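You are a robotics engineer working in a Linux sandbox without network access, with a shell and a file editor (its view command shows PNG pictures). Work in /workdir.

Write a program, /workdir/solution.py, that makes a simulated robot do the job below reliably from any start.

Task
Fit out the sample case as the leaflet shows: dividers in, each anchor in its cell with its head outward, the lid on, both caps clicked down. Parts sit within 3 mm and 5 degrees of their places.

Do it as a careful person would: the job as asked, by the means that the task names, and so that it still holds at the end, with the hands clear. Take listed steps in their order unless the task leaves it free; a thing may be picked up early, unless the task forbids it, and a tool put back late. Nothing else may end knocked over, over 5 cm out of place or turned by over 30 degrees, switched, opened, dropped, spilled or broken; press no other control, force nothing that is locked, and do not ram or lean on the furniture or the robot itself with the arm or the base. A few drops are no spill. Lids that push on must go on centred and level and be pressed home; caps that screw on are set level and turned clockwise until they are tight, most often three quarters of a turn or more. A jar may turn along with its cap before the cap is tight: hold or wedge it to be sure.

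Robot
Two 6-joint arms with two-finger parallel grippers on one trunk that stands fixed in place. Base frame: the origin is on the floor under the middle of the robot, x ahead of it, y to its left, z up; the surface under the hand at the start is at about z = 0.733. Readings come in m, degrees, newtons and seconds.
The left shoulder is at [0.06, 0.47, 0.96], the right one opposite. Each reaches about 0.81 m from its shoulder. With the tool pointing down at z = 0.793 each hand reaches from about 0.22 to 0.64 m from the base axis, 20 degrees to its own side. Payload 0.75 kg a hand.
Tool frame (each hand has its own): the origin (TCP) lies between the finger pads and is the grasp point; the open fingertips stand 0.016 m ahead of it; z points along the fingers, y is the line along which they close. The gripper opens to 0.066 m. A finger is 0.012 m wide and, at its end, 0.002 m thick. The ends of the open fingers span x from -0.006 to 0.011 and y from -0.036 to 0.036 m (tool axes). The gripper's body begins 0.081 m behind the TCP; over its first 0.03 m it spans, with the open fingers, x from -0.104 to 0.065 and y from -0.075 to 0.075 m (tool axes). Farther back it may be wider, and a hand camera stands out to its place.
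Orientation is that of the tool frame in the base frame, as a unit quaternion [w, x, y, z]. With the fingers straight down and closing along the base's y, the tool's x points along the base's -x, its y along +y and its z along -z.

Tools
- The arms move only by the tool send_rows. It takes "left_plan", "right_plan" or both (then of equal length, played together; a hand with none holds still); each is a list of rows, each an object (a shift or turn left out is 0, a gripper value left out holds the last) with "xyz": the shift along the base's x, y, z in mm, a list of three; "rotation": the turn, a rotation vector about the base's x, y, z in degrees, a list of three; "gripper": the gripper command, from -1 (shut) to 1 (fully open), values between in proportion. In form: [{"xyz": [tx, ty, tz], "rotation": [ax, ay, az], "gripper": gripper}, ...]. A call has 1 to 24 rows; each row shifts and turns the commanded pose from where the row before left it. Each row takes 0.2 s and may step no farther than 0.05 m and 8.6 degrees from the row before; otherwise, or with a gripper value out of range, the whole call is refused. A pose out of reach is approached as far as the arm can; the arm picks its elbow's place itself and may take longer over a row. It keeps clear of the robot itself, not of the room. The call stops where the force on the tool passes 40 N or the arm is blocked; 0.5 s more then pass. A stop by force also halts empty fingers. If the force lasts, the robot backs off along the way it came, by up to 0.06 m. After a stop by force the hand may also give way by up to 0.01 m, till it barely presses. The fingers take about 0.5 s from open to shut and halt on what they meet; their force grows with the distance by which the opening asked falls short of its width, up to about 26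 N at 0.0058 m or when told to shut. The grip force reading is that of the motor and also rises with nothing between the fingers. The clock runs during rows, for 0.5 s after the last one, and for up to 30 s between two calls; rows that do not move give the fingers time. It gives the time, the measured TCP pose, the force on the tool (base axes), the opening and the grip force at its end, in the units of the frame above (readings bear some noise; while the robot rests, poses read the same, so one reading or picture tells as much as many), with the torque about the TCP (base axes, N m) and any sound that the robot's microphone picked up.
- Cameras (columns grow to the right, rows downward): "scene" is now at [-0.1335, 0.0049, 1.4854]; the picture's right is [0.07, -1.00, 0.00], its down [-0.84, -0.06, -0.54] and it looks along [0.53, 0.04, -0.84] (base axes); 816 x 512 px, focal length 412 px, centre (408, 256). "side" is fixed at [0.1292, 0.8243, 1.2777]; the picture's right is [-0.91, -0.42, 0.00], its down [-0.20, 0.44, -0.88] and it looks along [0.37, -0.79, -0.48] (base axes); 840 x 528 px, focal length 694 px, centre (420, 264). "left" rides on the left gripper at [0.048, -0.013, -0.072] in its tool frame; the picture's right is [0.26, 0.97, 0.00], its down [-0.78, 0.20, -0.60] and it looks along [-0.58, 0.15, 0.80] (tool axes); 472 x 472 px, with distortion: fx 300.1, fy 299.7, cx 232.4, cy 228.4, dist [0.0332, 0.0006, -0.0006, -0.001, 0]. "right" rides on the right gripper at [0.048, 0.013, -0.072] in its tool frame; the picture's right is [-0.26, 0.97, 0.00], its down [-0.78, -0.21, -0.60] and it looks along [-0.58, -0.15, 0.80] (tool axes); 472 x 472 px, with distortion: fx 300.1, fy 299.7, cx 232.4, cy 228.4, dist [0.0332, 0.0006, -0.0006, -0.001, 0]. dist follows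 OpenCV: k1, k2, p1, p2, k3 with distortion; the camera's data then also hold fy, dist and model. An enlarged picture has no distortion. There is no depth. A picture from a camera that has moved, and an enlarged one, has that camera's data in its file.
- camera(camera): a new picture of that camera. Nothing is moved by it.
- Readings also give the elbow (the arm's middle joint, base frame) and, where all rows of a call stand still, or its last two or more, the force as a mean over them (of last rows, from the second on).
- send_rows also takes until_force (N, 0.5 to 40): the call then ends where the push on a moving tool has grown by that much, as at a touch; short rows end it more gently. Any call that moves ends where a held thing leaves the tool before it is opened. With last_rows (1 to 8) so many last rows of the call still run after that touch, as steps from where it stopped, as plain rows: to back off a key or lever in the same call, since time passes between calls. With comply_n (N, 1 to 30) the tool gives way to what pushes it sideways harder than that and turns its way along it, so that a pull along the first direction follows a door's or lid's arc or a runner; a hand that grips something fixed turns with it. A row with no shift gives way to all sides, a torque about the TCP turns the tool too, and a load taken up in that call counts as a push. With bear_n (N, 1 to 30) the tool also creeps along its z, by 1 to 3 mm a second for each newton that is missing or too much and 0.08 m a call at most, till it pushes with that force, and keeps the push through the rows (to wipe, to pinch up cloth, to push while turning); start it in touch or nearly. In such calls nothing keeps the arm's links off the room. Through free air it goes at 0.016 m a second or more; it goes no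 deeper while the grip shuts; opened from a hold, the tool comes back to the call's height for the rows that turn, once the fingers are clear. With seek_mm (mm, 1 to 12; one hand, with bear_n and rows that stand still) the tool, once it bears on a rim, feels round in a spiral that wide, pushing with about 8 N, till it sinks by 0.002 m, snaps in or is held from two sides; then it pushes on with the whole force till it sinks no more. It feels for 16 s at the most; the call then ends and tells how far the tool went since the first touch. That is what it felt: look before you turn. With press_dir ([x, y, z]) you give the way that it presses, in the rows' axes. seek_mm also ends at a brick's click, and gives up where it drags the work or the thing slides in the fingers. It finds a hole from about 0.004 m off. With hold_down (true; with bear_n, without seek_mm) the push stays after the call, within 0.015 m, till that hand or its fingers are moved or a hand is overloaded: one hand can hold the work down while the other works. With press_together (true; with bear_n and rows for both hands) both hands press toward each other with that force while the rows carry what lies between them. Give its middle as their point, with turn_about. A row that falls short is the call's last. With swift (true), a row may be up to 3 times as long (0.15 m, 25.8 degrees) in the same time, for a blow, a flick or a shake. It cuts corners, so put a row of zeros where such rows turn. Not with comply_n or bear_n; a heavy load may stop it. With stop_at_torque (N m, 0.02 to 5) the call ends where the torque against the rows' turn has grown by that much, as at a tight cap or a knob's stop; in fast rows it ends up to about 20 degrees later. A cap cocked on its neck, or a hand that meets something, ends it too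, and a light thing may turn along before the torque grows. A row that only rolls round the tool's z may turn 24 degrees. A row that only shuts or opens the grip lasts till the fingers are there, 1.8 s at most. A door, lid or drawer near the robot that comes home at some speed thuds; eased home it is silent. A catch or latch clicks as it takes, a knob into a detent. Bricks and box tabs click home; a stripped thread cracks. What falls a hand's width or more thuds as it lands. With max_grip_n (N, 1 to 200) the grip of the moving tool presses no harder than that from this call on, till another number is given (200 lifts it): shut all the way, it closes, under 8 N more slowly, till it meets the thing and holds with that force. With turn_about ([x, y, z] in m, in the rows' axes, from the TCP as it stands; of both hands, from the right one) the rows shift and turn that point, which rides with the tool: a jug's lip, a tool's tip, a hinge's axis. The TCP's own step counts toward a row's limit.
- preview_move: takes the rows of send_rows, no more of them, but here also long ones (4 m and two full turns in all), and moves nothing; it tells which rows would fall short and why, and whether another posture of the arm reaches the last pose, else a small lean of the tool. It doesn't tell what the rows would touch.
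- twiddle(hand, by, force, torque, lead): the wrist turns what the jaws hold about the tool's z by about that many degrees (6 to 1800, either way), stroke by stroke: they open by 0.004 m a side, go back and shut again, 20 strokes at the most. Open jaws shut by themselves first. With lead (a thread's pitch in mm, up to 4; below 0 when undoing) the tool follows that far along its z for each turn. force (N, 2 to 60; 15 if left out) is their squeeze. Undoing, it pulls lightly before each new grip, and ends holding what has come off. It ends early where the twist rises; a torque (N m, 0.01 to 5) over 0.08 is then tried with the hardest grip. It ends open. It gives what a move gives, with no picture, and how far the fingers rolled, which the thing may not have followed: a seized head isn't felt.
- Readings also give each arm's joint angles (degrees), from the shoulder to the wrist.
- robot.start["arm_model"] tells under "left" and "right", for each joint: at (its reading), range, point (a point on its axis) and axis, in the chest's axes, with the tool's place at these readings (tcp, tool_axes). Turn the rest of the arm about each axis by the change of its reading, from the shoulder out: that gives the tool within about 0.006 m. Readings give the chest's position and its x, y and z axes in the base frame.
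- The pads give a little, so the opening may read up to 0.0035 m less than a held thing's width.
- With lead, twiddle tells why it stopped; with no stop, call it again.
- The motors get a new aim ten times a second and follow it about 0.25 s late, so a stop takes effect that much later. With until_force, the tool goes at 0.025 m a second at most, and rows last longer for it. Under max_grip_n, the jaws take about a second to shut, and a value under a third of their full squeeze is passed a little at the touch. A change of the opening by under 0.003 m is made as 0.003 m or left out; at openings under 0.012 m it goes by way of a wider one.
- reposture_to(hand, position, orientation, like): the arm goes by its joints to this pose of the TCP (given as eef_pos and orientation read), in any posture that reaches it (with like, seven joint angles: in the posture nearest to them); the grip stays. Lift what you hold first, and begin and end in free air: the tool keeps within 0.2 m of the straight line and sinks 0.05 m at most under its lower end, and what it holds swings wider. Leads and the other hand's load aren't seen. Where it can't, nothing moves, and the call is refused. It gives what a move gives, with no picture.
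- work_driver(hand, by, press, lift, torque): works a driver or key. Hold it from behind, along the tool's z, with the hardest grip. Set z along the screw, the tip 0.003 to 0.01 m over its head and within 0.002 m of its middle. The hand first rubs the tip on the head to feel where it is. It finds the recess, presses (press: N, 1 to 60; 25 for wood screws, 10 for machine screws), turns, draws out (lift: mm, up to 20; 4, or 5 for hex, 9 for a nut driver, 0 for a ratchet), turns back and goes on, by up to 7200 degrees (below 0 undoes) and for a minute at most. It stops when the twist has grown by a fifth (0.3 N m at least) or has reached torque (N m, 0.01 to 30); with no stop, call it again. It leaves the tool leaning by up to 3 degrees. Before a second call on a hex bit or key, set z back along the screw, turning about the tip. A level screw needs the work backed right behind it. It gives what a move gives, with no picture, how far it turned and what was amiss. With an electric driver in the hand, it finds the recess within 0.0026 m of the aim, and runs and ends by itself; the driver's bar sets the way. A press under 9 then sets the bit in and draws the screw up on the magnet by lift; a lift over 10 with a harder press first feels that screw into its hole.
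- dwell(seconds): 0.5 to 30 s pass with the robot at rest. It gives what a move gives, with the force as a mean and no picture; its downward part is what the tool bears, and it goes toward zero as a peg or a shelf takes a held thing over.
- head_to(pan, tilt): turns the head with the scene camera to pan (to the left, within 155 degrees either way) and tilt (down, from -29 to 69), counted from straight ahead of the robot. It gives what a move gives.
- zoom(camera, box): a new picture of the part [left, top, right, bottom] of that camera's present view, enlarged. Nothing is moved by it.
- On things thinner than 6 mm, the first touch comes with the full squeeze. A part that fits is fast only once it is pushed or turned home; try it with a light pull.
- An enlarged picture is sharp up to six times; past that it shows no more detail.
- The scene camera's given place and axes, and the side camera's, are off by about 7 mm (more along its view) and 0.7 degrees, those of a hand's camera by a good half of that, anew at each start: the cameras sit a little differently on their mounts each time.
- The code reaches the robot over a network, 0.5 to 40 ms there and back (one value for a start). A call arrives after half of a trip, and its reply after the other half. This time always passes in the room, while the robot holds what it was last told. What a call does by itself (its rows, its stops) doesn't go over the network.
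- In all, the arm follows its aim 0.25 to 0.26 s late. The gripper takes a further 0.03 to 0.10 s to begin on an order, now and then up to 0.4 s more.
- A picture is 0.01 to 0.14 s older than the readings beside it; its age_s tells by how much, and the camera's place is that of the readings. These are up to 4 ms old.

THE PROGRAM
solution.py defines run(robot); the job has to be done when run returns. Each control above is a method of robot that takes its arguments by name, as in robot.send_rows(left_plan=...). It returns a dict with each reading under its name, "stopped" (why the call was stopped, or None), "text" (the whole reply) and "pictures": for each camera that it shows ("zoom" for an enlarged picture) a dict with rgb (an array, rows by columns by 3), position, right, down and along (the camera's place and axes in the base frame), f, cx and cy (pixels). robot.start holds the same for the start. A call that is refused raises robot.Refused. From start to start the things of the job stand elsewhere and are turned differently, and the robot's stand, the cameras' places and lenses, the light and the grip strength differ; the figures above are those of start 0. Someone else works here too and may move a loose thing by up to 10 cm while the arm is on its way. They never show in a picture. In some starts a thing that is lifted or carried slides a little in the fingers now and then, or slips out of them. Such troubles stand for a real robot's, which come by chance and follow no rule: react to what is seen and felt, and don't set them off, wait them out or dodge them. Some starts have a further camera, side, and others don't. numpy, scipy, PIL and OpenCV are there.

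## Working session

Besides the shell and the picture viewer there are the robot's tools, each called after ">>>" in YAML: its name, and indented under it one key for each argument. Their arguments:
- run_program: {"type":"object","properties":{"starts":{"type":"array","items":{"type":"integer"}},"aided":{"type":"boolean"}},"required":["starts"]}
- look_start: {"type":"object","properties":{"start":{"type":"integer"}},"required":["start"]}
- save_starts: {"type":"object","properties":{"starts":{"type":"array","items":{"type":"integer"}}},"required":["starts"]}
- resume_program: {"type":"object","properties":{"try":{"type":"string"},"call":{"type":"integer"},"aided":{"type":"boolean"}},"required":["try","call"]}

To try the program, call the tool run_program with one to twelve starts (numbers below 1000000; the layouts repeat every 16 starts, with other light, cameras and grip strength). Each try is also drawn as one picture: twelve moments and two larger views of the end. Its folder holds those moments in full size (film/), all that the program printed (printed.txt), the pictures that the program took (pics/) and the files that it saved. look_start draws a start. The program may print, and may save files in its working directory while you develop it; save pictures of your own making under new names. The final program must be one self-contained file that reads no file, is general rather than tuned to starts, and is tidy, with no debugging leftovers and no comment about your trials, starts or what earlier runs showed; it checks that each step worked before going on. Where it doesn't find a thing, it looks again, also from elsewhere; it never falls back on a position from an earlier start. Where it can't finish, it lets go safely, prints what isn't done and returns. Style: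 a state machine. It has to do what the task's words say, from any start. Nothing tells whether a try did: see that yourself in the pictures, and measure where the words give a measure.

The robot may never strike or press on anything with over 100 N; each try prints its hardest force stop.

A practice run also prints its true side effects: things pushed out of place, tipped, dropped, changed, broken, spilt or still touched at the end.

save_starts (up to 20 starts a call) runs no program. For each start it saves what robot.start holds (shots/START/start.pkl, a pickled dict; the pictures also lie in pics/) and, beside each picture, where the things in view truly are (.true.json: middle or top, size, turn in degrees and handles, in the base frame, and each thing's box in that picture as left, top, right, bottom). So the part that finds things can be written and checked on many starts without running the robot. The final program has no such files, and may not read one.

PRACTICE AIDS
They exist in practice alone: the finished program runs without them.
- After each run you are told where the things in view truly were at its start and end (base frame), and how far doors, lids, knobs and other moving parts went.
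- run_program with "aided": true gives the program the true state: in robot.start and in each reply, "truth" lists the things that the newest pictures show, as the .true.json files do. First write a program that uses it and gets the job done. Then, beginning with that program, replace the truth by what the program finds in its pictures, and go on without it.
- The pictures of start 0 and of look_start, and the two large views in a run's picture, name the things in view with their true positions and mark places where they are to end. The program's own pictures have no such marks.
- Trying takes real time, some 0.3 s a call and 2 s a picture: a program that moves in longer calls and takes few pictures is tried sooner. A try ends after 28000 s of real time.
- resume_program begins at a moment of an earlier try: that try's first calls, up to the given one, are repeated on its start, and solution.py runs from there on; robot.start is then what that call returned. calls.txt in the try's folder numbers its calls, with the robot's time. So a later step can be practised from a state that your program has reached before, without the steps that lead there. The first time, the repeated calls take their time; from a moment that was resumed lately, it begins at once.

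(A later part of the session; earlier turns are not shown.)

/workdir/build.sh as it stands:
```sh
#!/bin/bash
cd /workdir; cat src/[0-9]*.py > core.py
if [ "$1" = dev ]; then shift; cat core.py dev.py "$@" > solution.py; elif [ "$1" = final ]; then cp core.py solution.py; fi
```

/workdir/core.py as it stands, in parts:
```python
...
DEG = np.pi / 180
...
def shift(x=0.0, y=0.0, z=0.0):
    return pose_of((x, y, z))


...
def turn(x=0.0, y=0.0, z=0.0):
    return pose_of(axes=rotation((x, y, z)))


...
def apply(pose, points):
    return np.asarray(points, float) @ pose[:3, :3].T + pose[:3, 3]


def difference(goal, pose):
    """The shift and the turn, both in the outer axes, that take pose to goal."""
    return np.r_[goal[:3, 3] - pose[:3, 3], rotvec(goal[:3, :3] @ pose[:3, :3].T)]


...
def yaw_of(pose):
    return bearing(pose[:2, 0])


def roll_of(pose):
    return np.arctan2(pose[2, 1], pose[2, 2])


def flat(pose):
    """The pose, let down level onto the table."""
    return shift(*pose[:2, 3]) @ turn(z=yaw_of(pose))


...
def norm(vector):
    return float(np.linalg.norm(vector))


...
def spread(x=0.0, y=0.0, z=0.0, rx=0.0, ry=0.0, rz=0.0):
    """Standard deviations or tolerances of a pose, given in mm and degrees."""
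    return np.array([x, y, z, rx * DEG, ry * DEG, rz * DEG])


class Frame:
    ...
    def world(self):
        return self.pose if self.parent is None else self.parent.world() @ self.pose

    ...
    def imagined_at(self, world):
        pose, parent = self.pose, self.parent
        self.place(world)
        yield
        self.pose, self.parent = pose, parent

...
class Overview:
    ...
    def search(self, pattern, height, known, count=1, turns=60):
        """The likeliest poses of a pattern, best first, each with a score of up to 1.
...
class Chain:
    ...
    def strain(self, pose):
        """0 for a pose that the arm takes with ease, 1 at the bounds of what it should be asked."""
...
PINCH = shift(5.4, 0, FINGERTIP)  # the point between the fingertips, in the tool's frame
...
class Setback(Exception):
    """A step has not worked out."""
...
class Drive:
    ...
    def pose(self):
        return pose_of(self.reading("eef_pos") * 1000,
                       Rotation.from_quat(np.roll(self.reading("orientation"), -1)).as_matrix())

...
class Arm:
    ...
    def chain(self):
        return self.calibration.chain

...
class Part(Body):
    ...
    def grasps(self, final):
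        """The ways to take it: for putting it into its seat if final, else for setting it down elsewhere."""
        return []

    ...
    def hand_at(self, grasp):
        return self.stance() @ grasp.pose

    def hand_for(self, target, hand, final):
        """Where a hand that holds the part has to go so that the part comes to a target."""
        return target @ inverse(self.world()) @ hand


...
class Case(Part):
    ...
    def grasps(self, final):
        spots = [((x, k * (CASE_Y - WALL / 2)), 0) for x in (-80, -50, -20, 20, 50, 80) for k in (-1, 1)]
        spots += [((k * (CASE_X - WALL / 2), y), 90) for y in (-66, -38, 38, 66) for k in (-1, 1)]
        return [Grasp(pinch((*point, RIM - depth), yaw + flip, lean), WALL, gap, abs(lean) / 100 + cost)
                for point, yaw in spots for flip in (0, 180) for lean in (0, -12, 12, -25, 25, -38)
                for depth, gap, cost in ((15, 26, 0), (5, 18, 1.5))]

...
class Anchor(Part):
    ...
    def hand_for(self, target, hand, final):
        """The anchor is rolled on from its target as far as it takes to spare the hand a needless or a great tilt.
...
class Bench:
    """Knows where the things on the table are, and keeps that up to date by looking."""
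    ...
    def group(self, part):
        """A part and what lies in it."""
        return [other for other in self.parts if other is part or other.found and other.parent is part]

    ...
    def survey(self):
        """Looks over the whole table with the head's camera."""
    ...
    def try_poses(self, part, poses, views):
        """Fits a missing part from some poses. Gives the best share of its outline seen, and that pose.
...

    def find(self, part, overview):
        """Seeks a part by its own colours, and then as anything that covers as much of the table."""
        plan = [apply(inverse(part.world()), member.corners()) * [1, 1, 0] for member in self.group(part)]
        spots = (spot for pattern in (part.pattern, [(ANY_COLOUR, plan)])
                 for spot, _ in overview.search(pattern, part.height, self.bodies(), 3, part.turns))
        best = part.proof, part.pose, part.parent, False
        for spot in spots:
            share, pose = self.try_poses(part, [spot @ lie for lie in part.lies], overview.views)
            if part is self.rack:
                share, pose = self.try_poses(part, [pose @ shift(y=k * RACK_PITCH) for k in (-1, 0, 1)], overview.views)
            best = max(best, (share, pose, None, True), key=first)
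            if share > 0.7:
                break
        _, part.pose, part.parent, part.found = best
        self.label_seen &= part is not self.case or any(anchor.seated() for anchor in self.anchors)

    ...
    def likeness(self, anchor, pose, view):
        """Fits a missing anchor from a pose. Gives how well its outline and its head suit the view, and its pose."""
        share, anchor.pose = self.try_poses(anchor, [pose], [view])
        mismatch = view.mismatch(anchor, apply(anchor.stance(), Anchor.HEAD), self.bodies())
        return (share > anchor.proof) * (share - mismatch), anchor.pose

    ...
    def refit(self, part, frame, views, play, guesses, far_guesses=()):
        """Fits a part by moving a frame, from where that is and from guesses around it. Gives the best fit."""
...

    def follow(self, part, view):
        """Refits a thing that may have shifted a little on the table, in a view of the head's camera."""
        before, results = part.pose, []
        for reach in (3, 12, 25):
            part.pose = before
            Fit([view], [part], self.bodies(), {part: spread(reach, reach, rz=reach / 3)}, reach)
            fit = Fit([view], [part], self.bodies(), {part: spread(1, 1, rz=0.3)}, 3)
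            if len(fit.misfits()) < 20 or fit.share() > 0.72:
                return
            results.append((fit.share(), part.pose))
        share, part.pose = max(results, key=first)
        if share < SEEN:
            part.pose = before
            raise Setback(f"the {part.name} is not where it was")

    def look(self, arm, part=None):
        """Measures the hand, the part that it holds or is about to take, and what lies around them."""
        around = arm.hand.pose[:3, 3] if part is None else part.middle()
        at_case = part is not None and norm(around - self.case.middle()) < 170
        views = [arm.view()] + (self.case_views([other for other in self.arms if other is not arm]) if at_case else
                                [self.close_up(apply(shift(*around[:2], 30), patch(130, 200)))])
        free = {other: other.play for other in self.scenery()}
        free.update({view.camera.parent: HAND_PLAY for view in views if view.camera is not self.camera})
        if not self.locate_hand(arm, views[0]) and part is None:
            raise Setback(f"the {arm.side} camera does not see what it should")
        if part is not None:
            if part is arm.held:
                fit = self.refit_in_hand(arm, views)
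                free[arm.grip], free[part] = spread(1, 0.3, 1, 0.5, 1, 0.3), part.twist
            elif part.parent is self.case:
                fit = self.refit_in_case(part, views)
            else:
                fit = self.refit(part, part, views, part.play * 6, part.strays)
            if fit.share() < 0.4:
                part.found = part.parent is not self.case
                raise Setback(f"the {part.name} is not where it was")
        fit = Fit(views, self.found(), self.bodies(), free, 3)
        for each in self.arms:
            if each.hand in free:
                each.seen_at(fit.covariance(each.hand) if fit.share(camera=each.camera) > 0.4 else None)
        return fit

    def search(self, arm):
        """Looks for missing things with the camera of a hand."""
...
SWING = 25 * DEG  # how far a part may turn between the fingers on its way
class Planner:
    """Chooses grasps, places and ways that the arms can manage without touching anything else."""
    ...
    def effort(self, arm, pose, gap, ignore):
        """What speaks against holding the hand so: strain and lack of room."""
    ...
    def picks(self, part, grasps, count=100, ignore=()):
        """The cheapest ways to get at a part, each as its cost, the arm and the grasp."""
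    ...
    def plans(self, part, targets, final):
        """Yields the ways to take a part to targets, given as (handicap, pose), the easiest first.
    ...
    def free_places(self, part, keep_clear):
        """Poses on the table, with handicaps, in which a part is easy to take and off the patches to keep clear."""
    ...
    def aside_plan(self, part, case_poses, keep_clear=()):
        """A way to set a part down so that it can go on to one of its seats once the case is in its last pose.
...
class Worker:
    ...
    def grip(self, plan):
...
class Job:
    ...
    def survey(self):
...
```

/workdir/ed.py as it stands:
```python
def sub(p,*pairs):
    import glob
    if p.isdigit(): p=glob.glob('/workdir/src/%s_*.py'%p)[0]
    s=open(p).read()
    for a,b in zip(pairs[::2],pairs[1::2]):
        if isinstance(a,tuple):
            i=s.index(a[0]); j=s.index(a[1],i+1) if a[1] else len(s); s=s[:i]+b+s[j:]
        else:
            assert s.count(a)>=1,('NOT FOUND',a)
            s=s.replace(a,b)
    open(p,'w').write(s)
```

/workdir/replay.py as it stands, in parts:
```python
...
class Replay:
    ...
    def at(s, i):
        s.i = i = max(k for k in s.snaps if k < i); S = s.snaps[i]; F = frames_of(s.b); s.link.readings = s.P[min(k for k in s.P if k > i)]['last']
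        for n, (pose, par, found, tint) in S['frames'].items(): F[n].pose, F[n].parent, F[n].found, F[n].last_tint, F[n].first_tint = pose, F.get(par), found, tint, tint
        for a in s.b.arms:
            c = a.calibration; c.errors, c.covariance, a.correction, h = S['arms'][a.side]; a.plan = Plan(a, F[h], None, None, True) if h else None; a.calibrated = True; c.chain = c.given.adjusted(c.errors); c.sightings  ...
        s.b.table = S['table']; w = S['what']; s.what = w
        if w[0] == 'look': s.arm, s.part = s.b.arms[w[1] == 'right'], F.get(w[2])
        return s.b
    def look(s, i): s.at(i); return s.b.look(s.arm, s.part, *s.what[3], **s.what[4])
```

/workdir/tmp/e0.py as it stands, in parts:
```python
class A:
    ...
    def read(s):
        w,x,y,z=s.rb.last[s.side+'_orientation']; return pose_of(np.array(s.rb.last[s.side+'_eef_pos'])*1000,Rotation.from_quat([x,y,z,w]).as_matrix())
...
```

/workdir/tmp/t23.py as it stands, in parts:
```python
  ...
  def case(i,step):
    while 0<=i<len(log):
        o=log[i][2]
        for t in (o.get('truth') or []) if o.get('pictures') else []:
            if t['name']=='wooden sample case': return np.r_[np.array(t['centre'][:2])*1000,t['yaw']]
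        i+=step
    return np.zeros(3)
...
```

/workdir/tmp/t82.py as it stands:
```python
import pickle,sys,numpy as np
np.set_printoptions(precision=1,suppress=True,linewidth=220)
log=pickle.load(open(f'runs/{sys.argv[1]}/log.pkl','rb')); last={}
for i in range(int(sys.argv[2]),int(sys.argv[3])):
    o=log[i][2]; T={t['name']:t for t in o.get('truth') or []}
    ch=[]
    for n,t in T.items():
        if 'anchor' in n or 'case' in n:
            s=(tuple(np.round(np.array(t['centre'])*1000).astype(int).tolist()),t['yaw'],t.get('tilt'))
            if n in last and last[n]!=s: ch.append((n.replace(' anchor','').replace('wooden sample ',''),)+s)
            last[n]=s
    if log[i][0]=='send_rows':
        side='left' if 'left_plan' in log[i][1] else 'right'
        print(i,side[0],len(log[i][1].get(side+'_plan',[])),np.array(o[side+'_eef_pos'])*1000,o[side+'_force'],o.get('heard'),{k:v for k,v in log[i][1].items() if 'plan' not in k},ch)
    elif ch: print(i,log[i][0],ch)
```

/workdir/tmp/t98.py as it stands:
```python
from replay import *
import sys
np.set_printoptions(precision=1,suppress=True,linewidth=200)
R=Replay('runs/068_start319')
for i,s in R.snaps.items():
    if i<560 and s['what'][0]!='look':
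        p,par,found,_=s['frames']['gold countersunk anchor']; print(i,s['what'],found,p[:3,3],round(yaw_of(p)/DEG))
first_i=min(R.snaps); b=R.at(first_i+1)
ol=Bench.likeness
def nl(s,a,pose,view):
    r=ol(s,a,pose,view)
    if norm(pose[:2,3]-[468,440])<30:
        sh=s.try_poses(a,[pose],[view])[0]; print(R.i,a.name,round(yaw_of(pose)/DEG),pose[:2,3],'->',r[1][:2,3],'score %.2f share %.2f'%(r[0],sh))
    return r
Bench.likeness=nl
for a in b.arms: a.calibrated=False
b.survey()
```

View /workdir/tmp/m.png

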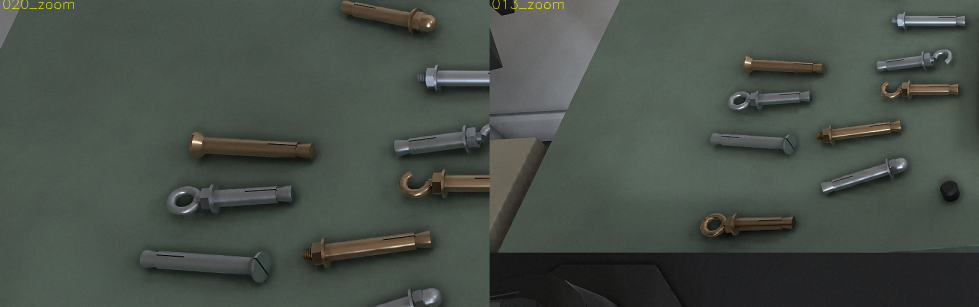

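```bash
cd /workdir && ./py tmp/t82.py 068_start313 880 1003 | cut -c1-230 | awk 'length>0' | grep -v "^9[6-8][0-9] .*[^a-z]$" | head -70
```

```text
880 l 2 [346.3 -32.8 766.1] [-0.7, 2.0, 3.4] None {} []
881 l 7 [346.4 -33.6 793.2] [-0.4, 0.0, -5.8] None {} []
885 l 4 [346.6 -33.7 805.8] [-0.1, 1.0, -6.0] None {} []
886 l 19 [581.  206.5 785. ] [-0.1, 0.0, 3.9] None {} []
889 l 5 [584.3 207.5 776.5] [-12.0, 7.8, 3.5] None {} []
892 l 8 [596.7 213.2 753.3] [-12.1, 7.5, 4.6] None {} []
893 l 4 [597.4 212.7 753. ] [-12.5, 9.7, 4.8] None {} []
894 l 4 [597.6 212.8 751.5] [-13.4, 8.5, 3.9] None {} []
897 l 2 [598.2 212.1 751.7] [-2.8, 1.3, 1.4] None {} [('silver stud', (601, 220, 739), 114.0, 87)]
898 l 7 [597.  212.1 772.5] [14.4, -9.9, -7.8] None {} [('silver stud', (600, 220, 760), 120.0, 87)]
899 l 6 [595.7 212.2 833.8] [2.7, -0.6, -7.1] None {} [('silver stud', (598, 220, 821), 124.0, 86)]
900 l 24 [401.8  56.9 842.9] [13.2, -15.7, -3.9] None {} [('silver stud', (395, 55, 831), -58.0, 88)]
901 l 17 [309.9 -26.  844.6] [4.9, -7.6, -3.6] None {} [('silver stud', (308, -32, 834), -2.0, 87)]
905 l 6 [311.  -28.  801.3] [-0.5, 1.3, 1.9] None {} [('silver stud', (309, -34, 790), -3.0, 86)]
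912 l 9 [311.  -26.6 768.3] [1.8, -2.2, 1.6] None {} [('silver stud', (309, -33, 757), -3.0, 86)]
913 l 4 [310.8 -26.5 766.3] [1.9, -2.8, 2.0] None {} [('silver stud', (309, -33, 755), -3.0, 86)]
914 l 4 [310.  -26.1 766.2] [-5.5, 12.9, 2.3] None {} [('silver stud', (308, -33, 755), -2.0, 87)]
915 l 4 [310.4 -30.1 768.6] [3.9, -4.9, -2.3] None {} [('silver stud', (308, -37, 758), -4.0, 86)]
919 l 4 [309.7 -26.4 766.4] [4.7, -9.4, -2.2] None {} [('silver stud', (308, -33, 755), -2.0, 87)]
923 l 2 [309.9 -26.3 766.5] [4.1, -8.2, -1.4] None {} [('silver stud', (308, -33, 744), -3.0, 86)]
924 l 7 [309.7 -26.2 795.9] [-0.3, 0.1, -5.4] None {} []
928 l 4 [309.1 -25.6 807.6] [0.2, 0.1, -5.7] None {} []
929 l 24 [310.8 124.1 834.2] [4.9, -9.1, -3.6] None {} []
930 l 24 [320.  366.6 874.9] [6.4, -3.9, -1.2] None {} []
931 l 16 [319.7 407.8 882.1] [7.3, -4.0, -0.8] None {} []
933 l 4 [319.6 407.8 882.1] [-0.2, 0.0, -1.8] None {} []
934 l 11 [323.1 247.7 877.2] [-5.1, 5.5, -0.4] None {} []
936 l 4 [323.9 247.  878.8] [-5.4, 5.7, -2.2] None {} []
937 l 12 [324.2  77.4 877.4] [-6.5, 10.2, 0.1] None {} []
939 l 4 [323.4  77.7 878.1] [0.0, -1.1, -4.4] None {} []
940 l 24 [471.8 159.5 901.1] [-15.4, 13.6, -1.8] None {} []
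942 l 4 [472.2 159.5 902.2] [-4.8, 2.8, -5.1] None {} []
943 l 20 [504.7 388.9 919.3] [5.9, -1.3, -2.6] None {} []
945 l 4 [505.7 388.6 919.2] [4.7, -0.6, -0.1] None {} []
946 l 22 [437.5 335.8 920. ] [9.8, -2.1, -0.5] None {} []
948 l 4 [438.3 335.7 919.9] [6.2, -0.3, -0.5] None {} []
949 l 14 [257.  314.5 781.4] [1.8, -1.2, 2.8] None {} []
952 l 6 [249.5 307.3 773.3] [0.2, 0.5, 4.4] None {} []
955 l 8 [236.5 305.4 750.9] [4.1, -0.7, 4.5] None {} []
958 l 4 [236.8 305.7 750.8] [-0.5, 2.9, 7.5] None {} []
959 l 4 [236.6 305.6 750.9] [7.7, -2.1, -1.9] None {} []
990 l 4 [237.  305.8 750.5] [3.2, 16.6, 26.5] None {} []
991 l 4 [237.  305.9 750.5] [14.2, 10.5, 28.6] None {} []
994 l 4 [236.9 305.8 750.5] [6.1, 15.2, 30.6] None {} []
995 l 4 [237.  305.8 750.5] [13.3, 12.7, 31.5] None {} []
996 l 4 [237.  305.8 750.5] [9.8, 13.5, 33.0] None {} []
997 l 4 [237.  305.8 750.5] [11.9, 14.6, 33.6] None {} []
998 l 9 [243.9 294.6 778.3] [-1.8, 0.1, -5.6] None {} [('silver countersunk', (230, 303, 738), -168.0, 87)]
999 l 24 [244.3 411.  927.8] [-0.6, -1.4, -4.4] None {} []
1000 l 20 [ 257.2  513.6 1021. ] [1.3, -1.6, -5.4] None {} []
```

```bash
cd /workdir && grep "SEATED.*anchor\|TRUE" runs/068_start313/printed.txt | cut -c1-150 | head -12; cat > tmp/t99.py <<'EOF'
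import glob,re,collections
import numpy as np
for pre in ('059','065','066','068'):
    v=[];n=0;rolled=0;on=0
    for f in sorted(glob.glob(f'runs/{pre}*/printed.txt')):
        t=open(f).read(); n+=1; rolled+=t.count('ROLLED'); on+=t.count('has rolled on')
        for m in re.finditer(r'SEATED \w+ (\w+) anchor \[(.*?)\]',t):
            a=np.array(m.group(2).split(),float); v.append(np.hypot((a[0]+a[3])/2,(a[1]+a[4])/2))
    print(pre,n,len(v),np.percentile(v,[50,75,90,97]).round(1),rolled,on)
EOF
./py tmp/t99.py
```

```text
 567  775 SEATED gold eye anchor [ 0.2 -0.1  0.   0.2 -0.4 -0. ] true [-1.3 -1.  -0.1] roll -0
 610  833    TRUE x [-1.3] y [-1.]
 645  881 SEATED gold hook anchor [-0.3 -0.9  0.  -0.3 -2.4 -0. ] true [-1.3 -2.   0.7] roll -98
 681  928 SEATED gold dome anchor [-0.1 -0.2 -0.  -0.1 -0.3 -0. ] true [-0.6 -0.1  0.8] roll 0
 716  975 SEATED gold stud anchor [0.6 0.6 0.  0.6 0.4 0. ] true [ 0.5 -0.2 -0.1] roll 0
 750 1021 SEATED gold countersunk anchor [-0.7  1.6  0.  -0.7  3.2  0. ] true [-0.2  2.8  0.4] roll 0
 793 1079 SEATED silver eye anchor [ 0.6 -0.4  0.   0.6 -0.3 -0. ] true [ 1.1 -0.7 -0.1] roll -1
 853 1163 SEATED silver hook anchor [-0.8 -2.7  0.  -0.8 -4.4 -0. ] true [-0.7 -4.7  0.7] roll -76
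 884 1203 SEATED silver dome anchor [ 0.5 -0.1  0.   0.5  0.2  0. ] true [0.7 0.1 0.8] roll -0
 927 1259 SEATED silver stud anchor [-0.4 -0.3 -0.  -0.4 -0.3 -0. ] true [-0.8  0.1 -0.1] roll -0
1009 1378    TRUE x [-0.1 -0.6 -0.6 -0.2 -1.4  1.3 -0.1  0.7 -0.8] y [-1.  -0.   0.9 -1.2  3.8  2.3  4.3  0.1  0.1]
1113 1523    TRUE x [-0.5 -0.8  0.5  1.1  0.   0.6 -0.6  0.6  0.3] y [-2.  -0.  -0.1 -2.1  1.9  3.1  4.1  0.   0. ]
059 12 110 [0.6 1.5 3.4 4.2] 15 4
065 12 119 [0.7 1.4 3.9 4.4] 23 6
066 12 114 [0.8 1.4 3.4 4.2] 18 6
068 12 109 [0.7 1.7 3.8 4.2] 20 4
```

```bash
cd /workdir && cat > tmp/e1.py <<'EOF'
from ed import sub
sub('80', '''        share, anchor.pose = self.try_poses(anchor, [pose], [view])
''', '''        share, anchor.pose = self.try_along(anchor, pose, [view])
''', '''    def find(self, part, overview):''', '''    def try_along(self, anchor, pose, views):
        """Fits a missing anchor from a pose, and from farther along its axis if only its sides have fitted."""
        best = self.try_poses(anchor, [pose], views)
        if 0.45 < best[0] < 0.85:
            best = max(best, self.try_poses(anchor, [best[1] @ shift(x=x) for x in (-9, 9)], views), key=first)
        return best

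    def find(self, part, overview):''', '''    def follow(self, part, view):''', '''    def identify(self, anchor, views):
        """Checks from close by that an anchor on the table is not of another kind or lies the other way round."""
        pose, anchor.found = anchor.pose, False
        results = [(self.try_poses(anchor, [pose], views)[0] + 0.08, anchor, pose)]
        for other in self.anchors:
            if other.metal == anchor.metal and other.parent is None:
                with other.imagined_at(pose):
                    for lie in other.lies:
                        share, fitted = self.try_along(other, flat(pose) @ lie, views)
                        results.append((share, other, fitted))
        _, other, other.pose = max(results, key=first)
        other.found = True
        if other is not anchor or anchor.pose[:3, 0] @ pose[:3, 0] < 0:
            raise Setback(f"the {anchor.name} has been mistaken")

    def follow(self, part, view):''', '''                fit = self.refit(part, part, views, part.play * 6, part.strays)
            if fit.share() < 0.4:''', '''                fit = self.refit(part, part, views, part.play * 6, part.strays)
                if isinstance(part, Anchor) and 0.3 < fit.share() < 0.82:
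                    self.identify(part, views)
            if fit.share() < 0.4:''')
sub('80', 'shift(x=x) for x in (-9, 9)]', 'shift(x=x) for x in (-9, 9)]')
sub('80', '[best[1] @ shift(x=x) for x in (-9, 9)]', '[shift(*pose[:2, 0] * x) @ best[1] for x in (-9, 9)]')
sub('80', '''            best = max(best, self.try_poses(anchor, [shift(*pose[:2, 0] * x) @ best[1] for x in (-9, 9)], views), key=first)
''', '''            poses = [shift(*pose[:2, 0] * x) @ best[1] for x in (-9, 9)]
            best = max(best, self.try_poses(anchor, poses, views), key=first)
''')
EOF
./py tmp/e1.py && ./build.sh && cat > tmp/t100.py <<'EOF'
from replay import *
import sys,time
np.set_printoptions(precision=1,suppress=True,linewidth=200)
log=[]
ot=Bench.try_along
def nt(s,a,p,v):
    r=ot(s,a,p,v); log.append((round(r[0],2),a.name.split()[1],round(yaw_of(r[1])/DEG))); return r
Bench.try_along=nt
for run,calls in [('068_start319',(553,557,561,699)),('068_start313',(951,954,957,969,1013)),('066_start307',(776,))]:
    R=Replay('runs/'+run)
    for c in calls:
        log.clear(); t=time.time(); b=R.at(c); y=round(yaw_of(R.part.pose)/DEG)
        try: f=R.look(c); res='ok %.2f'%f.share(R.part)
        except Setback as e: res=str(e)
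        print(run,c,R.part.name,y,res,'%.1fs'%(time.time()-t),sorted(log,reverse=True)[:4])
EOF
./py tmp/t100.py; time ./py tmp/t98.py | tail -6
```

```text
068_start319 553 gold countersunk anchor -96 the gold countersunk anchor has been mistaken 0.9s [(0.95, 'countersunk', 88), (0.54, 'countersunk', -93)]
068_start319 557 gold countersunk anchor -93 the gold countersunk anchor has been mistaken 0.9s [(0.94, 'countersunk', 89), (0.59, 'countersunk', -93)]
068_start319 561 gold countersunk anchor -93 the gold countersunk anchor has been mistaken 0.8s [(0.92, 'countersunk', 89), (0.58, 'countersunk', -93)]
068_start319 699 gold countersunk anchor -75 the gold countersunk anchor has been mistaken 0.9s [(0.98, 'countersunk', 107), (0.46, 'countersunk', -74)]
068_start313 951 silver countersunk anchor 92 the silver countersunk anchor has been mistaken 0.7s [(0.99, 'countersunk', -90), (0.67, 'countersunk', 85)]
068_start313 954 silver countersunk anchor 93 the silver countersunk anchor has been mistaken 0.7s [(0.96, 'countersunk', -90), (0.54, 'countersunk', 93)]
068_start313 957 silver countersunk anchor 93 the silver countersunk anchor has been mistaken 0.8s [(0.89, 'countersunk', -90), (0.62, 'countersunk', 89)]
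068_start313 969 silver countersunk anchor 90 the silver countersunk anchor has been mistaken 0.8s [(0.85, 'countersunk', -90), (0.66, 'countersunk', 84)]
068_start313 1013 silver countersunk anchor 93 the silver countersunk anchor has been mistaken 0.8s [(0.98, 'countersunk', -89), (0.58, 'countersunk', 88)]
066_start307 776 silver stud anchor 94 ok 0.78 1.6s [(0.7, 'stud', 94), (0.57, 'countersunk', 94), (0.56, 'countersunk', -86), (0.48, 'stud', -86)]
17 gold dome anchor 82 [470.  452.5] -> [467.9 439.5] score 0.40 share 0.61
17 gold dome anchor -98 [470.  452.5] -> [467.5 433.7] score 0.43 share 0.62
17 gold stud anchor 82 [470.  452.5] -> [469.2 455.9] score 0.46 share 0.64
17 gold stud anchor -98 [470.  452.5] -> [467.8 434.9] score 0.41 share 0.61
17 gold countersunk anchor 82 [470.  452.5] -> [468.5 439.8] score 0.89 share 0.64
17 gold countersunk anchor -98 [470.  452.5] -> [468.9 445.4] score 0.53 share 0.64
real	0m40.589s
user	0m40.431s
sys	0m0.182s
```

```bash
cd /workdir && cat > tmp/e1.py <<'EOF'
from ed import sub
sub('80', '0.3 < fit.share() < 0.82', '0.3 < fit.share() < 0.85')
EOF
./py tmp/e1.py && ./build.sh && cat > tmp/t101.py <<'EOF'
from replay import *
import sys,time,glob,re
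log=[]
ot=Bench.try_poses
def nt(s,a,p,v):
    r=ot(s,a,p,v); log.append((round(r[0],2),a.name.split()[1],round(yaw_of(r[1])/DEG),round(roll_of(r[1])/DEG))); return r
Bench.try_poses=nt
for run in sorted(glob.glob('runs/%s_*'%sys.argv[1])):
    calls=[];last=None
    for l in open(run+'/printed.txt'):
        m=re.search(r'look \w (\w+ \w+ anchor) (\S+) (\S+) (\S+) (\S+) (\S+) (\S+) dh',l)
        if m and 'grip' not in l and m.group(7)=='0.00' and (float(m.group(5))*2+float(m.group(6)))/3<0.85: calls.append(int(l.split()[0]))
    if not calls or run[-3:] in ('319','313'): continue
    R=Replay(run)
    for c in calls[:12]:
        log.clear(); t=time.time(); b=R.at(c)
        if R.part.parent is not None: continue
        try: f=R.look(c); res='ok %.2f'%f.share(R.part)
        except Setback as e: res=str(e)
        if log:
            o=[x for x in log[1:] if x[1]!=log[0][1] or abs((x[2]-log[0][2]+180)%360-180)>90]; s=[x for x in log[1:] if x not in o]
            print(run[5:],c,res,'%.0fs'%(time.time()-t),log[0],'same',max(s),'other',max(o),flush=True)
EOF
(timeout 280 ./py tmp/t101.py 066 > tmp/a.txt &) ; timeout 280 ./py tmp/t101.py 068 > tmp/b.txt; sleep 5; cat tmp/a.txt tmp/b.txt | tr -d "'," | cut -c1-150
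```

```text
066_start300 724 ok 0.80 4s (0.81 hook -87 1) same (0.81 hook -87 0) other (0.56 dome -87 0)
066_start300 832 ok 0.86 1s (0.85 stud 94 0) same (0.85 stud 94 0) other (0.7 countersunk 93 0)
066_start301 715 ok 0.67 4s (0.69 hook -27 -57) same (0.68 hook -27 -55) other (0.6 stud -26 0)
066_start302 602 ok 0.82 6s (0.82 eye 92 -1) same (0.82 eye 92 0) other (0.82 hook 92 -180)
066_start302 641 ok 0.83 4s (0.83 hook -75 1) same (0.85 hook -75 0) other (0.59 countersunk -75 0)
066_start302 646 ok 0.82 4s (0.82 hook -75 2) same (0.84 hook -75 0) other (0.63 dome -75 0)
066_start302 660 ok 0.73 4s (0.78 hook -44 -59) same (0.78 hook -45 -55) other (0.62 dome -43 0)
066_start303 426 ok 0.84 4s (0.83 hook 94 1) same (0.84 hook 94 0) other (0.49 dome 93 0)
066_start303 643 ok 0.85 4s (0.84 hook -84 1) same (0.85 hook -84 0) other (0.56 dome -84 0)
066_start303 657 ok 0.68 4s (0.68 hook -54 -64) same (0.74 hook -52 -90) other (0.58 dome -51 0)
066_start303 764 ok 0.83 2s (0.84 stud 93 0) same (0.85 stud 93 0) other (0.67 countersunk 93 0)
066_start303 768 ok 0.82 2s (0.82 stud 93 0) same (0.83 stud 93 0) other (0.69 countersunk 93 0)
066_start304 108 ok 0.75 4s (0.72 hook 167 -54) same (0.72 hook 167 -55) other (0.6 eye 167 -60)
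066_start304 137 ok 0.80 5s (0.79 hook -88 0) same (0.79 hook -88 0) other (0.71 eye -88 0)
066_start304 141 ok 0.81 6s (0.8 hook -88 1) same (0.8 hook -88 0) other (0.69 eye -88 0)
066_start304 155 ok 0.70 5s (0.76 hook -28 -55) same (0.76 hook -28 -55) other (0.63 eye -27 -60)
066_start305 683 ok 0.80 5s (0.78 eye 106 1) same (0.79 eye 106 0) other (0.75 hook 106 0)
066_start305 731 ok 0.78 3s (0.8 hook 177 -55) same (0.79 hook 177 -55) other (0.55 stud -180 0)
066_start306 154 ok 0.78 6s (0.94 dome -17 0) same (0.94 dome -17 0) other (0.85 stud -17 0)
066_start306 585 ok 0.76 1s (0.76 dome -80 0) same (0.77 dome -80 0) other (0.58 stud -80 0)
066_start307 634 ok 0.79 6s (0.79 eye 102 1) same (0.78 eye 102 0) other (0.76 hook 102 -180)
066_start307 639 ok 0.82 6s (0.81 eye 102 0) same (0.81 eye 102 0) other (0.77 hook 102 -180)
066_start307 678 ok 0.84 4s (0.83 hook -76 1) same (0.84 hook -76 0) other (0.52 stud -76 0)
066_start307 698 ok 0.71 4s (0.74 hook -44 -80) same (0.68 hook -44 -90) other (0.57 countersunk -43 0)
066_start307 706 ok 0.84 4s (0.8 hook -44 -79) same (0.71 hook -44 -55) other (0.73 dome -43 0)
066_start307 776 ok 0.78 1s (0.7 stud 94 0) same (0.7 stud 94 0) other (0.57 countersunk 94 0)
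066_start307 779 ok 0.75 2s (0.7 stud 94 0) same (0.71 stud 94 0) other (0.61 countersunk 94 0)
066_start307 785 ok 0.77 2s (0.78 stud 94 0) same (0.78 stud 94 0) other (0.65 countersunk 94 0)
066_start308 92 ok 0.82 6s (0.83 dome -86 0) same (0.83 dome -86 0) other (0.66 stud -86 0)
066_start308 517 ok 0.79 3s (0.8 hook -32 -53) same (0.84 hook -31 -55) other (0.71 dome -31 0)
066_start308 751 ok 0.75 3s (0.75 hook -41 -83) same (0.73 hook -40 -90) other (0.55 stud -40 0)
068_start312 450 ok 0.77 4s (0.79 hook 89 1) same (0.78 hook 89 0) other (0.5 dome 89 0)
068_start312 453 ok 0.77 4s (0.76 hook 89 2) same (0.77 hook 89 0) other (0.5 dome 89 0)
068_start312 658 ok 0.82 4s (0.8 hook -74 0) same (0.81 hook -74 0) other (0.58 dome -74 0)
068_start312 672 ok 0.83 4s (0.84 hook -70 -88) same (0.84 hook -70 -90) other (0.67 countersunk -70 0)
068_start312 676 ok 0.80 4s (0.8 hook -70 -90) same (0.79 hook -70 -90) other (0.55 countersunk -68 0)
068_start312 679 ok 0.82 4s (0.81 hook -70 -91) same (0.81 hook -70 -90) other (0.5 dome 112 0)
068_start312 743 ok 0.82 1s (0.82 stud 80 0) same (0.82 stud 80 0) other (0.6 countersunk 80 0)
068_start314 754 ok 0.76 4s (0.76 hook -35 -87) same (0.77 hook -35 -90) other (0.6 dome -34 0)
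068_start315 725 ok 0.79 4s (0.79 hook -31 -87) same (0.8 hook -31 -90) other (0.57 dome -30 0)
068_start316 91 ok 0.81 5s (0.83 hook 76 1) same (0.82 hook 76 0) other (0.74 eye 76 0)
068_start316 778 ok 0.81 4s (0.85 hook -85 1) same (0.85 hook -85 0) other (0.6 countersunk -85 0)
068_start316 792 ok 0.81 4s (0.82 hook -52 -89) same (0.83 hook -52 -90) other (0.66 dome -51 0)
068_start316 796 ok 0.77 4s (0.77 hook -51 -94) same (0.75 hook -51 -90) other (0.54 countersunk -49 0)
068_start316 799 ok 0.81 4s (0.8 hook -51 -97) same (0.77 hook -52 -90) other (0.49 countersunk -51 0)
068_start316 862 ok 0.84 1s (0.85 stud 95 0) same (0.85 stud 95 0) other (0.67 countersunk 95 0)
068_start317 92 ok 0.81 7s (0.8 dome -77 0) same (0.8 dome -77 0) other (0.61 stud -77 0)
068_start317 452 ok 0.84 5s (0.83 eye 111 1) same (0.83 eye 111 0) other (0.8 hook 111 180)
068_start317 734 ok 0.76 4s (0.73 hook -26 -89) same (0.76 hook -26 -90) other (0.6 countersunk -24 0)
068_start318 403 ok 0.83 5s (0.83 eye 105 0) same (0.84 eye 105 0) other (0.82 hook 105 180)
068_start318 439 ok 0.76 4s (0.76 hook 76 1) same (0.76 hook 76 0) other (0.47 dome 76 0)
068_start318 442 ok 0.77 4s (0.76 hook 76 0) same (0.77 hook 76 0) other (0.46 dome 76 0)
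068_start318 463 ok 0.83 3s (0.82 hook -44 -59) same (0.86 hook -44 -55) other (0.46 stud -43 0)
068_start318 669 ok 0.84 4s (0.83 hook -75 0) same (0.83 hook -75 0) other (0.62 countersunk -75 0)
068_start318 672 ok 0.82 4s (0.81 hook -75 0) same (0.82 hook -75 0) other (0.61 dome -75 0)
068_start318 678 ok 0.80 4s (0.8 hook -75 0) same (0.81 hook -75 0) other (0.62 countersunk -75 0)
068_start318 692 ok 0.77 3s (0.78 hook -42 -85) same (0.8 hook -41 -90) other (0.6 dome -41 0)
068_start320 111 ok 0.90 4s (0.78 hook 170 -82) same (0.9 hook 170 -90) other (0.8 eye 170 60)
068_start320 161 ok 0.79 5s (0.78 hook -24 -88) same (0.79 hook -24 -90) other (0.63 eye -24 60)
068_start321 757 ok 0.75 4s (0.81 hook 149 -79) same (0.85 hook 151 -90) other (0.57 stud 150 0)
068_start322 812 ok 0.79 4s (0.79 hook -94 -85) same (0.78 hook -93 -90) other (0.63 countersunk -93 0)
```

```bash
cd /workdir && cat > tmp/e1.py <<'EOF'
from ed import sub
sub('80', '0.3 < fit.share() < 0.85', '0.3 < fit.share() < 0.8', 'views)[0] + 0.08, anchor, pose)]', 'views)[0] + 0.15, anchor, pose)]',
'''        _, other, other.pose = max(results, key=first)
        other.found = True
        if other is not anchor or anchor.pose[:3, 0] @ pose[:3, 0] < 0:''','''        _, other, fitted = max(results, key=first)
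        other.pose, other.found = fitted, True
        if other is not anchor or fitted[:3, 0] @ pose[:3, 0] < 0:''',
'is not of another kind or lies the other way round.', 'is of the kind and lies the way round that is supposed.')
EOF
./py tmp/e1.py && ./build.sh && cat > tmp/t102.py <<'EOF'
from replay import *
import sys,time,glob,re,core
marg=[]
ol=core.linear_sum_assignment
def nl(s):
    r,c=ol(s); tot=-s[r,c].sum(); m=[]
    for i,j in zip(r,c):
        t=s.copy(); t[i,j]=9; rr,cc=ol(t); m.append(tot+t[rr,cc].sum())
    marg.append((round(-s[r,c].max(),2),round(min(m),2))); return r,c
core.linear_sum_assignment=nl
for run in sorted(glob.glob('runs/%s_*'%sys.argv[1]))[:int(sys.argv[2])]:
    R=Replay(run); i=min(R.snaps); b=R.at(i+1); marg.clear()
    for a in b.arms: a.calibrated=False
    t=time.time(); b.survey(); j=min(k for k in R.snaps if k>i); S=R.snaps[j]['frames']
    print(run[5:],'%.0fs'%(time.time()-t),[(float(a),float(c)) for a,c in marg],[(a.name,a.found,S[a.name][2],(difference(a.pose,S[a.name][0])/spread(1,1,1,1,1,1)).round().tolist()) for a in b.anchors if a.found!=S[a.name][2] or norm(difference(a.pose,S[a.name][0])/spread(3,3,3,20,20,20))>1],flush=True)
EOF
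(timeout 280 ./py tmp/t102.py 066 7 > tmp/a.txt &) ; timeout 280 ./py tmp/t102.py 068 8 > tmp/b.txt; sleep 3; cat tmp/a.txt tmp/b.txt | tr -d "'" | cut -c1-220
```

```text
066_start300 35s [(0.87, 0.48), (0.75, 0.35)] []
066_start301 36s [(0.83, 0.5), (0.76, 0.42)] []
066_start302 32s [(0.87, 0.48), (0.77, 0.4)] []
066_start303 33s [(0.83, 0.43), (0.78, 0.37)] []
066_start304 35s [(0.83, 0.48), (0.77, 0.37)] []
066_start305 37s [(0.81, 0.42), (0.81, 0.4)] []
066_start306 34s [(0.88, 0.45), (0.79, 0.39)] []
068_start312 35s [(0.85, 0.48), (0.79, 0.35)] []
068_start313 35s [(0.85, 0.47), (0.34, 0.27)] []
068_start314 34s [(0.87, 0.46), (0.82, 0.3)] []
068_start315 33s [(0.87, 0.45), (0.82, 0.36)] []
068_start316 36s [(0.89, 0.5), (0.76, 0.34)] []
068_start317 35s [(0.85, 0.51), (0.82, 0.38)] []
068_start318 32s [(0.85, 0.45), (0.72, 0.32)] []
068_start319 33s [(0.79, 0.41), (0.79, 0.37)] [(gold countersunk anchor, np.True_, np.True_, [-0.0, -6.0, 0.0, -0.0, 0.0, -175.0])]
```

```bash
cd /workdir && cat > tmp/t103.py <<'EOF'
from replay import *
np.set_printoptions(precision=1,suppress=True,linewidth=200)
R=Replay('runs/068_start313'); b=R.at(1170); P=Planner(b); arm=b.arms[0]; a=arm.held
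arm.plan=arm.plan._replace(grasp=a.grasps(True)[1])
print(difference(arm.grip.pose,PINCH)/spread(1,1,1,1,1,1), roll_of(a.world())/DEG, a.world())
pl=P.free_places(a,[]); print(len(pl))
take=a.hand_at(P.picks(a,[])[0][2]); print(take)
r=[]
for c,t in pl:
    put=a.hand_for(t,take,False); r.append((arm.chain.strain(put),t[:2,3],round(yaw_of(t)/DEG),np.arcsin(put[2,:2])/DEG,P.effort(arm,put,30,[a])))
for x in sorted(r,key=first)[:5]: print(x)
EOF
./py tmp/t103.py; sed -n 776,784p runs/068_start313/printed.txt | cut -c1-150
```

```text
[  4.7  -0.1  -1.1  -0.4 -32.    0. ] -31.233957819488367 [[ -0.2  -0.7  -0.7 286.3]
 [  0.7  -0.6   0.4 529.7]
 [ -0.7  -0.4   0.6 290.5]
 [  0.    0.    0.    1. ]]
842
[[ -0.3   1.    0.  289.8]
 [  1.    0.3   0.  518.8]
 [  0.    0.   -1.  303.3]
 [  0.    0.    0.    1. ]]
(0.0, array([310., 510.]), -73, array([44. , -0.3]), inf)
(0.0, array([370., 520.]), -73, array([44. , -0.3]), inf)
(0.0, array([380., 460.]), -73, array([44. , -0.3]), inf)
(0.0, array([430., 520.]), -73, array([44. , -0.3]), inf)
(0.0, array([440., 460.]), -73, array([44. , -0.3]), inf)
1161 1636   go [290. 520. 300.] miss [-0.2 -1.2  3.3  0.4 -0.5  0.1]
1170 1636 INSPECT x [ 0.   0.5  0.3 -0.6 -0.2  0.4 -0.7  0.5 -0.3] y [-2.2  0.   0.2 -1.9  2.6  2.8  4.4  0.5  0.3] not seated ['silver countersunk an
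1170 1636    TRUE x [-0.5 -0.8  0.5  1.1  0.   0.6 -0.6  0.6  0.3] y [-2.  -0.  -0.1 -2.1  1.9  3.1  4.1  0.   0. ]
1170 1636 SURVEY missing [] case [348.  23.] -88 True -88.0
Setback: there is no place for the silver countersunk anchor.
1179 1636 INSPECT x [ 0.   0.5  0.3 -0.6 -0.1  0.4 -0.7  0.5 -0.4] y [-2.2  0.   0.3 -1.9  2.6  2.8  4.4  0.5  0.3] not seated ['silver countersunk an
1179 1636    TRUE x [-0.5 -0.8  0.5  1.1  0.   0.6 -0.6  0.6  0.3] y [-2.  -0.  -0.1 -2.1  1.9  3.1  4.1  0.   0. ]
1179 1636 SURVEY missing [] case [348.  23.] -88 True -88.0
Setback: there is no place for the silver countersunk anchor.
```

```bash
cd /workdir && cat > tmp/e1.py <<'EOF'
from ed import sub
sub('85', '''        if not fallback:
            raise Setback(f"there is no place for the {part.name}")
''', '''        aslant = [(cost, pose @ turn(y=k * SWING)) for cost, pose in places for k in (-1, 1)]
        if any(arm.held is part for arm in self.arms):
            fallback = fallback or next(self.plans(part, aslant, False), None)
        if not fallback:
            raise Setback(f"there is no place for the {part.name}")
''', '''        Failing that, it is a way to bring the part nearer, or to remove a neighbour that keeps the hands from it.
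''', '''        Failing that, it is a way to bring the part nearer, or to remove a neighbour that keeps the hands from it.
        A part that has swung too far between the fingers is set down aslant, so that the table levels it.
''')
sub('85', '''        aslant = [(cost, pose @ turn(y=k * SWING)) for cost, pose in places for k in (-1, 1)]
        if any(arm.held is part for arm in self.arms):
            fallback = fallback or next(self.plans(part, aslant, False), None)
''', '''        if not fallback and any(arm.held is part for arm in self.arms):
            aslant = [(cost, pose @ turn(y=k * SWING)) for cost, pose in places for k in (-1, 1)]
            fallback = next(self.plans(part, aslant, False), None)
''')
EOF
./py tmp/e1.py && ./build.sh && cat >> tmp/t103.py <<'EOF'
p=P.aside_plan(a,[b.case.pose]); put=a.hand_for(p.target,take,False); print(p.target,np.arcsin(put[2,:2])/DEG,apply(put,PINCH[:3,3]))
EOF
./py tmp/t103.py | tail -5
```

```text
(0.0, array([440., 460.]), -73, array([44. , -0.3]), inf)
[[ -0.7  -0.7  -0.3 310. ]
 [  0.6  -0.7   0.3 520. ]
 [ -0.4   0.    0.9   9.6]
 [  0.    0.    0.    1. ]] [19.  -0.4] [313.4 516.9   4.6]
```

```bash
cd /workdir && awk 'length>120' src/*.py; ./build.sh dev tmp/common.py && rm -rf tmp/src_069 && cp -r src tmp/src_069
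```

```text
(no output)
```

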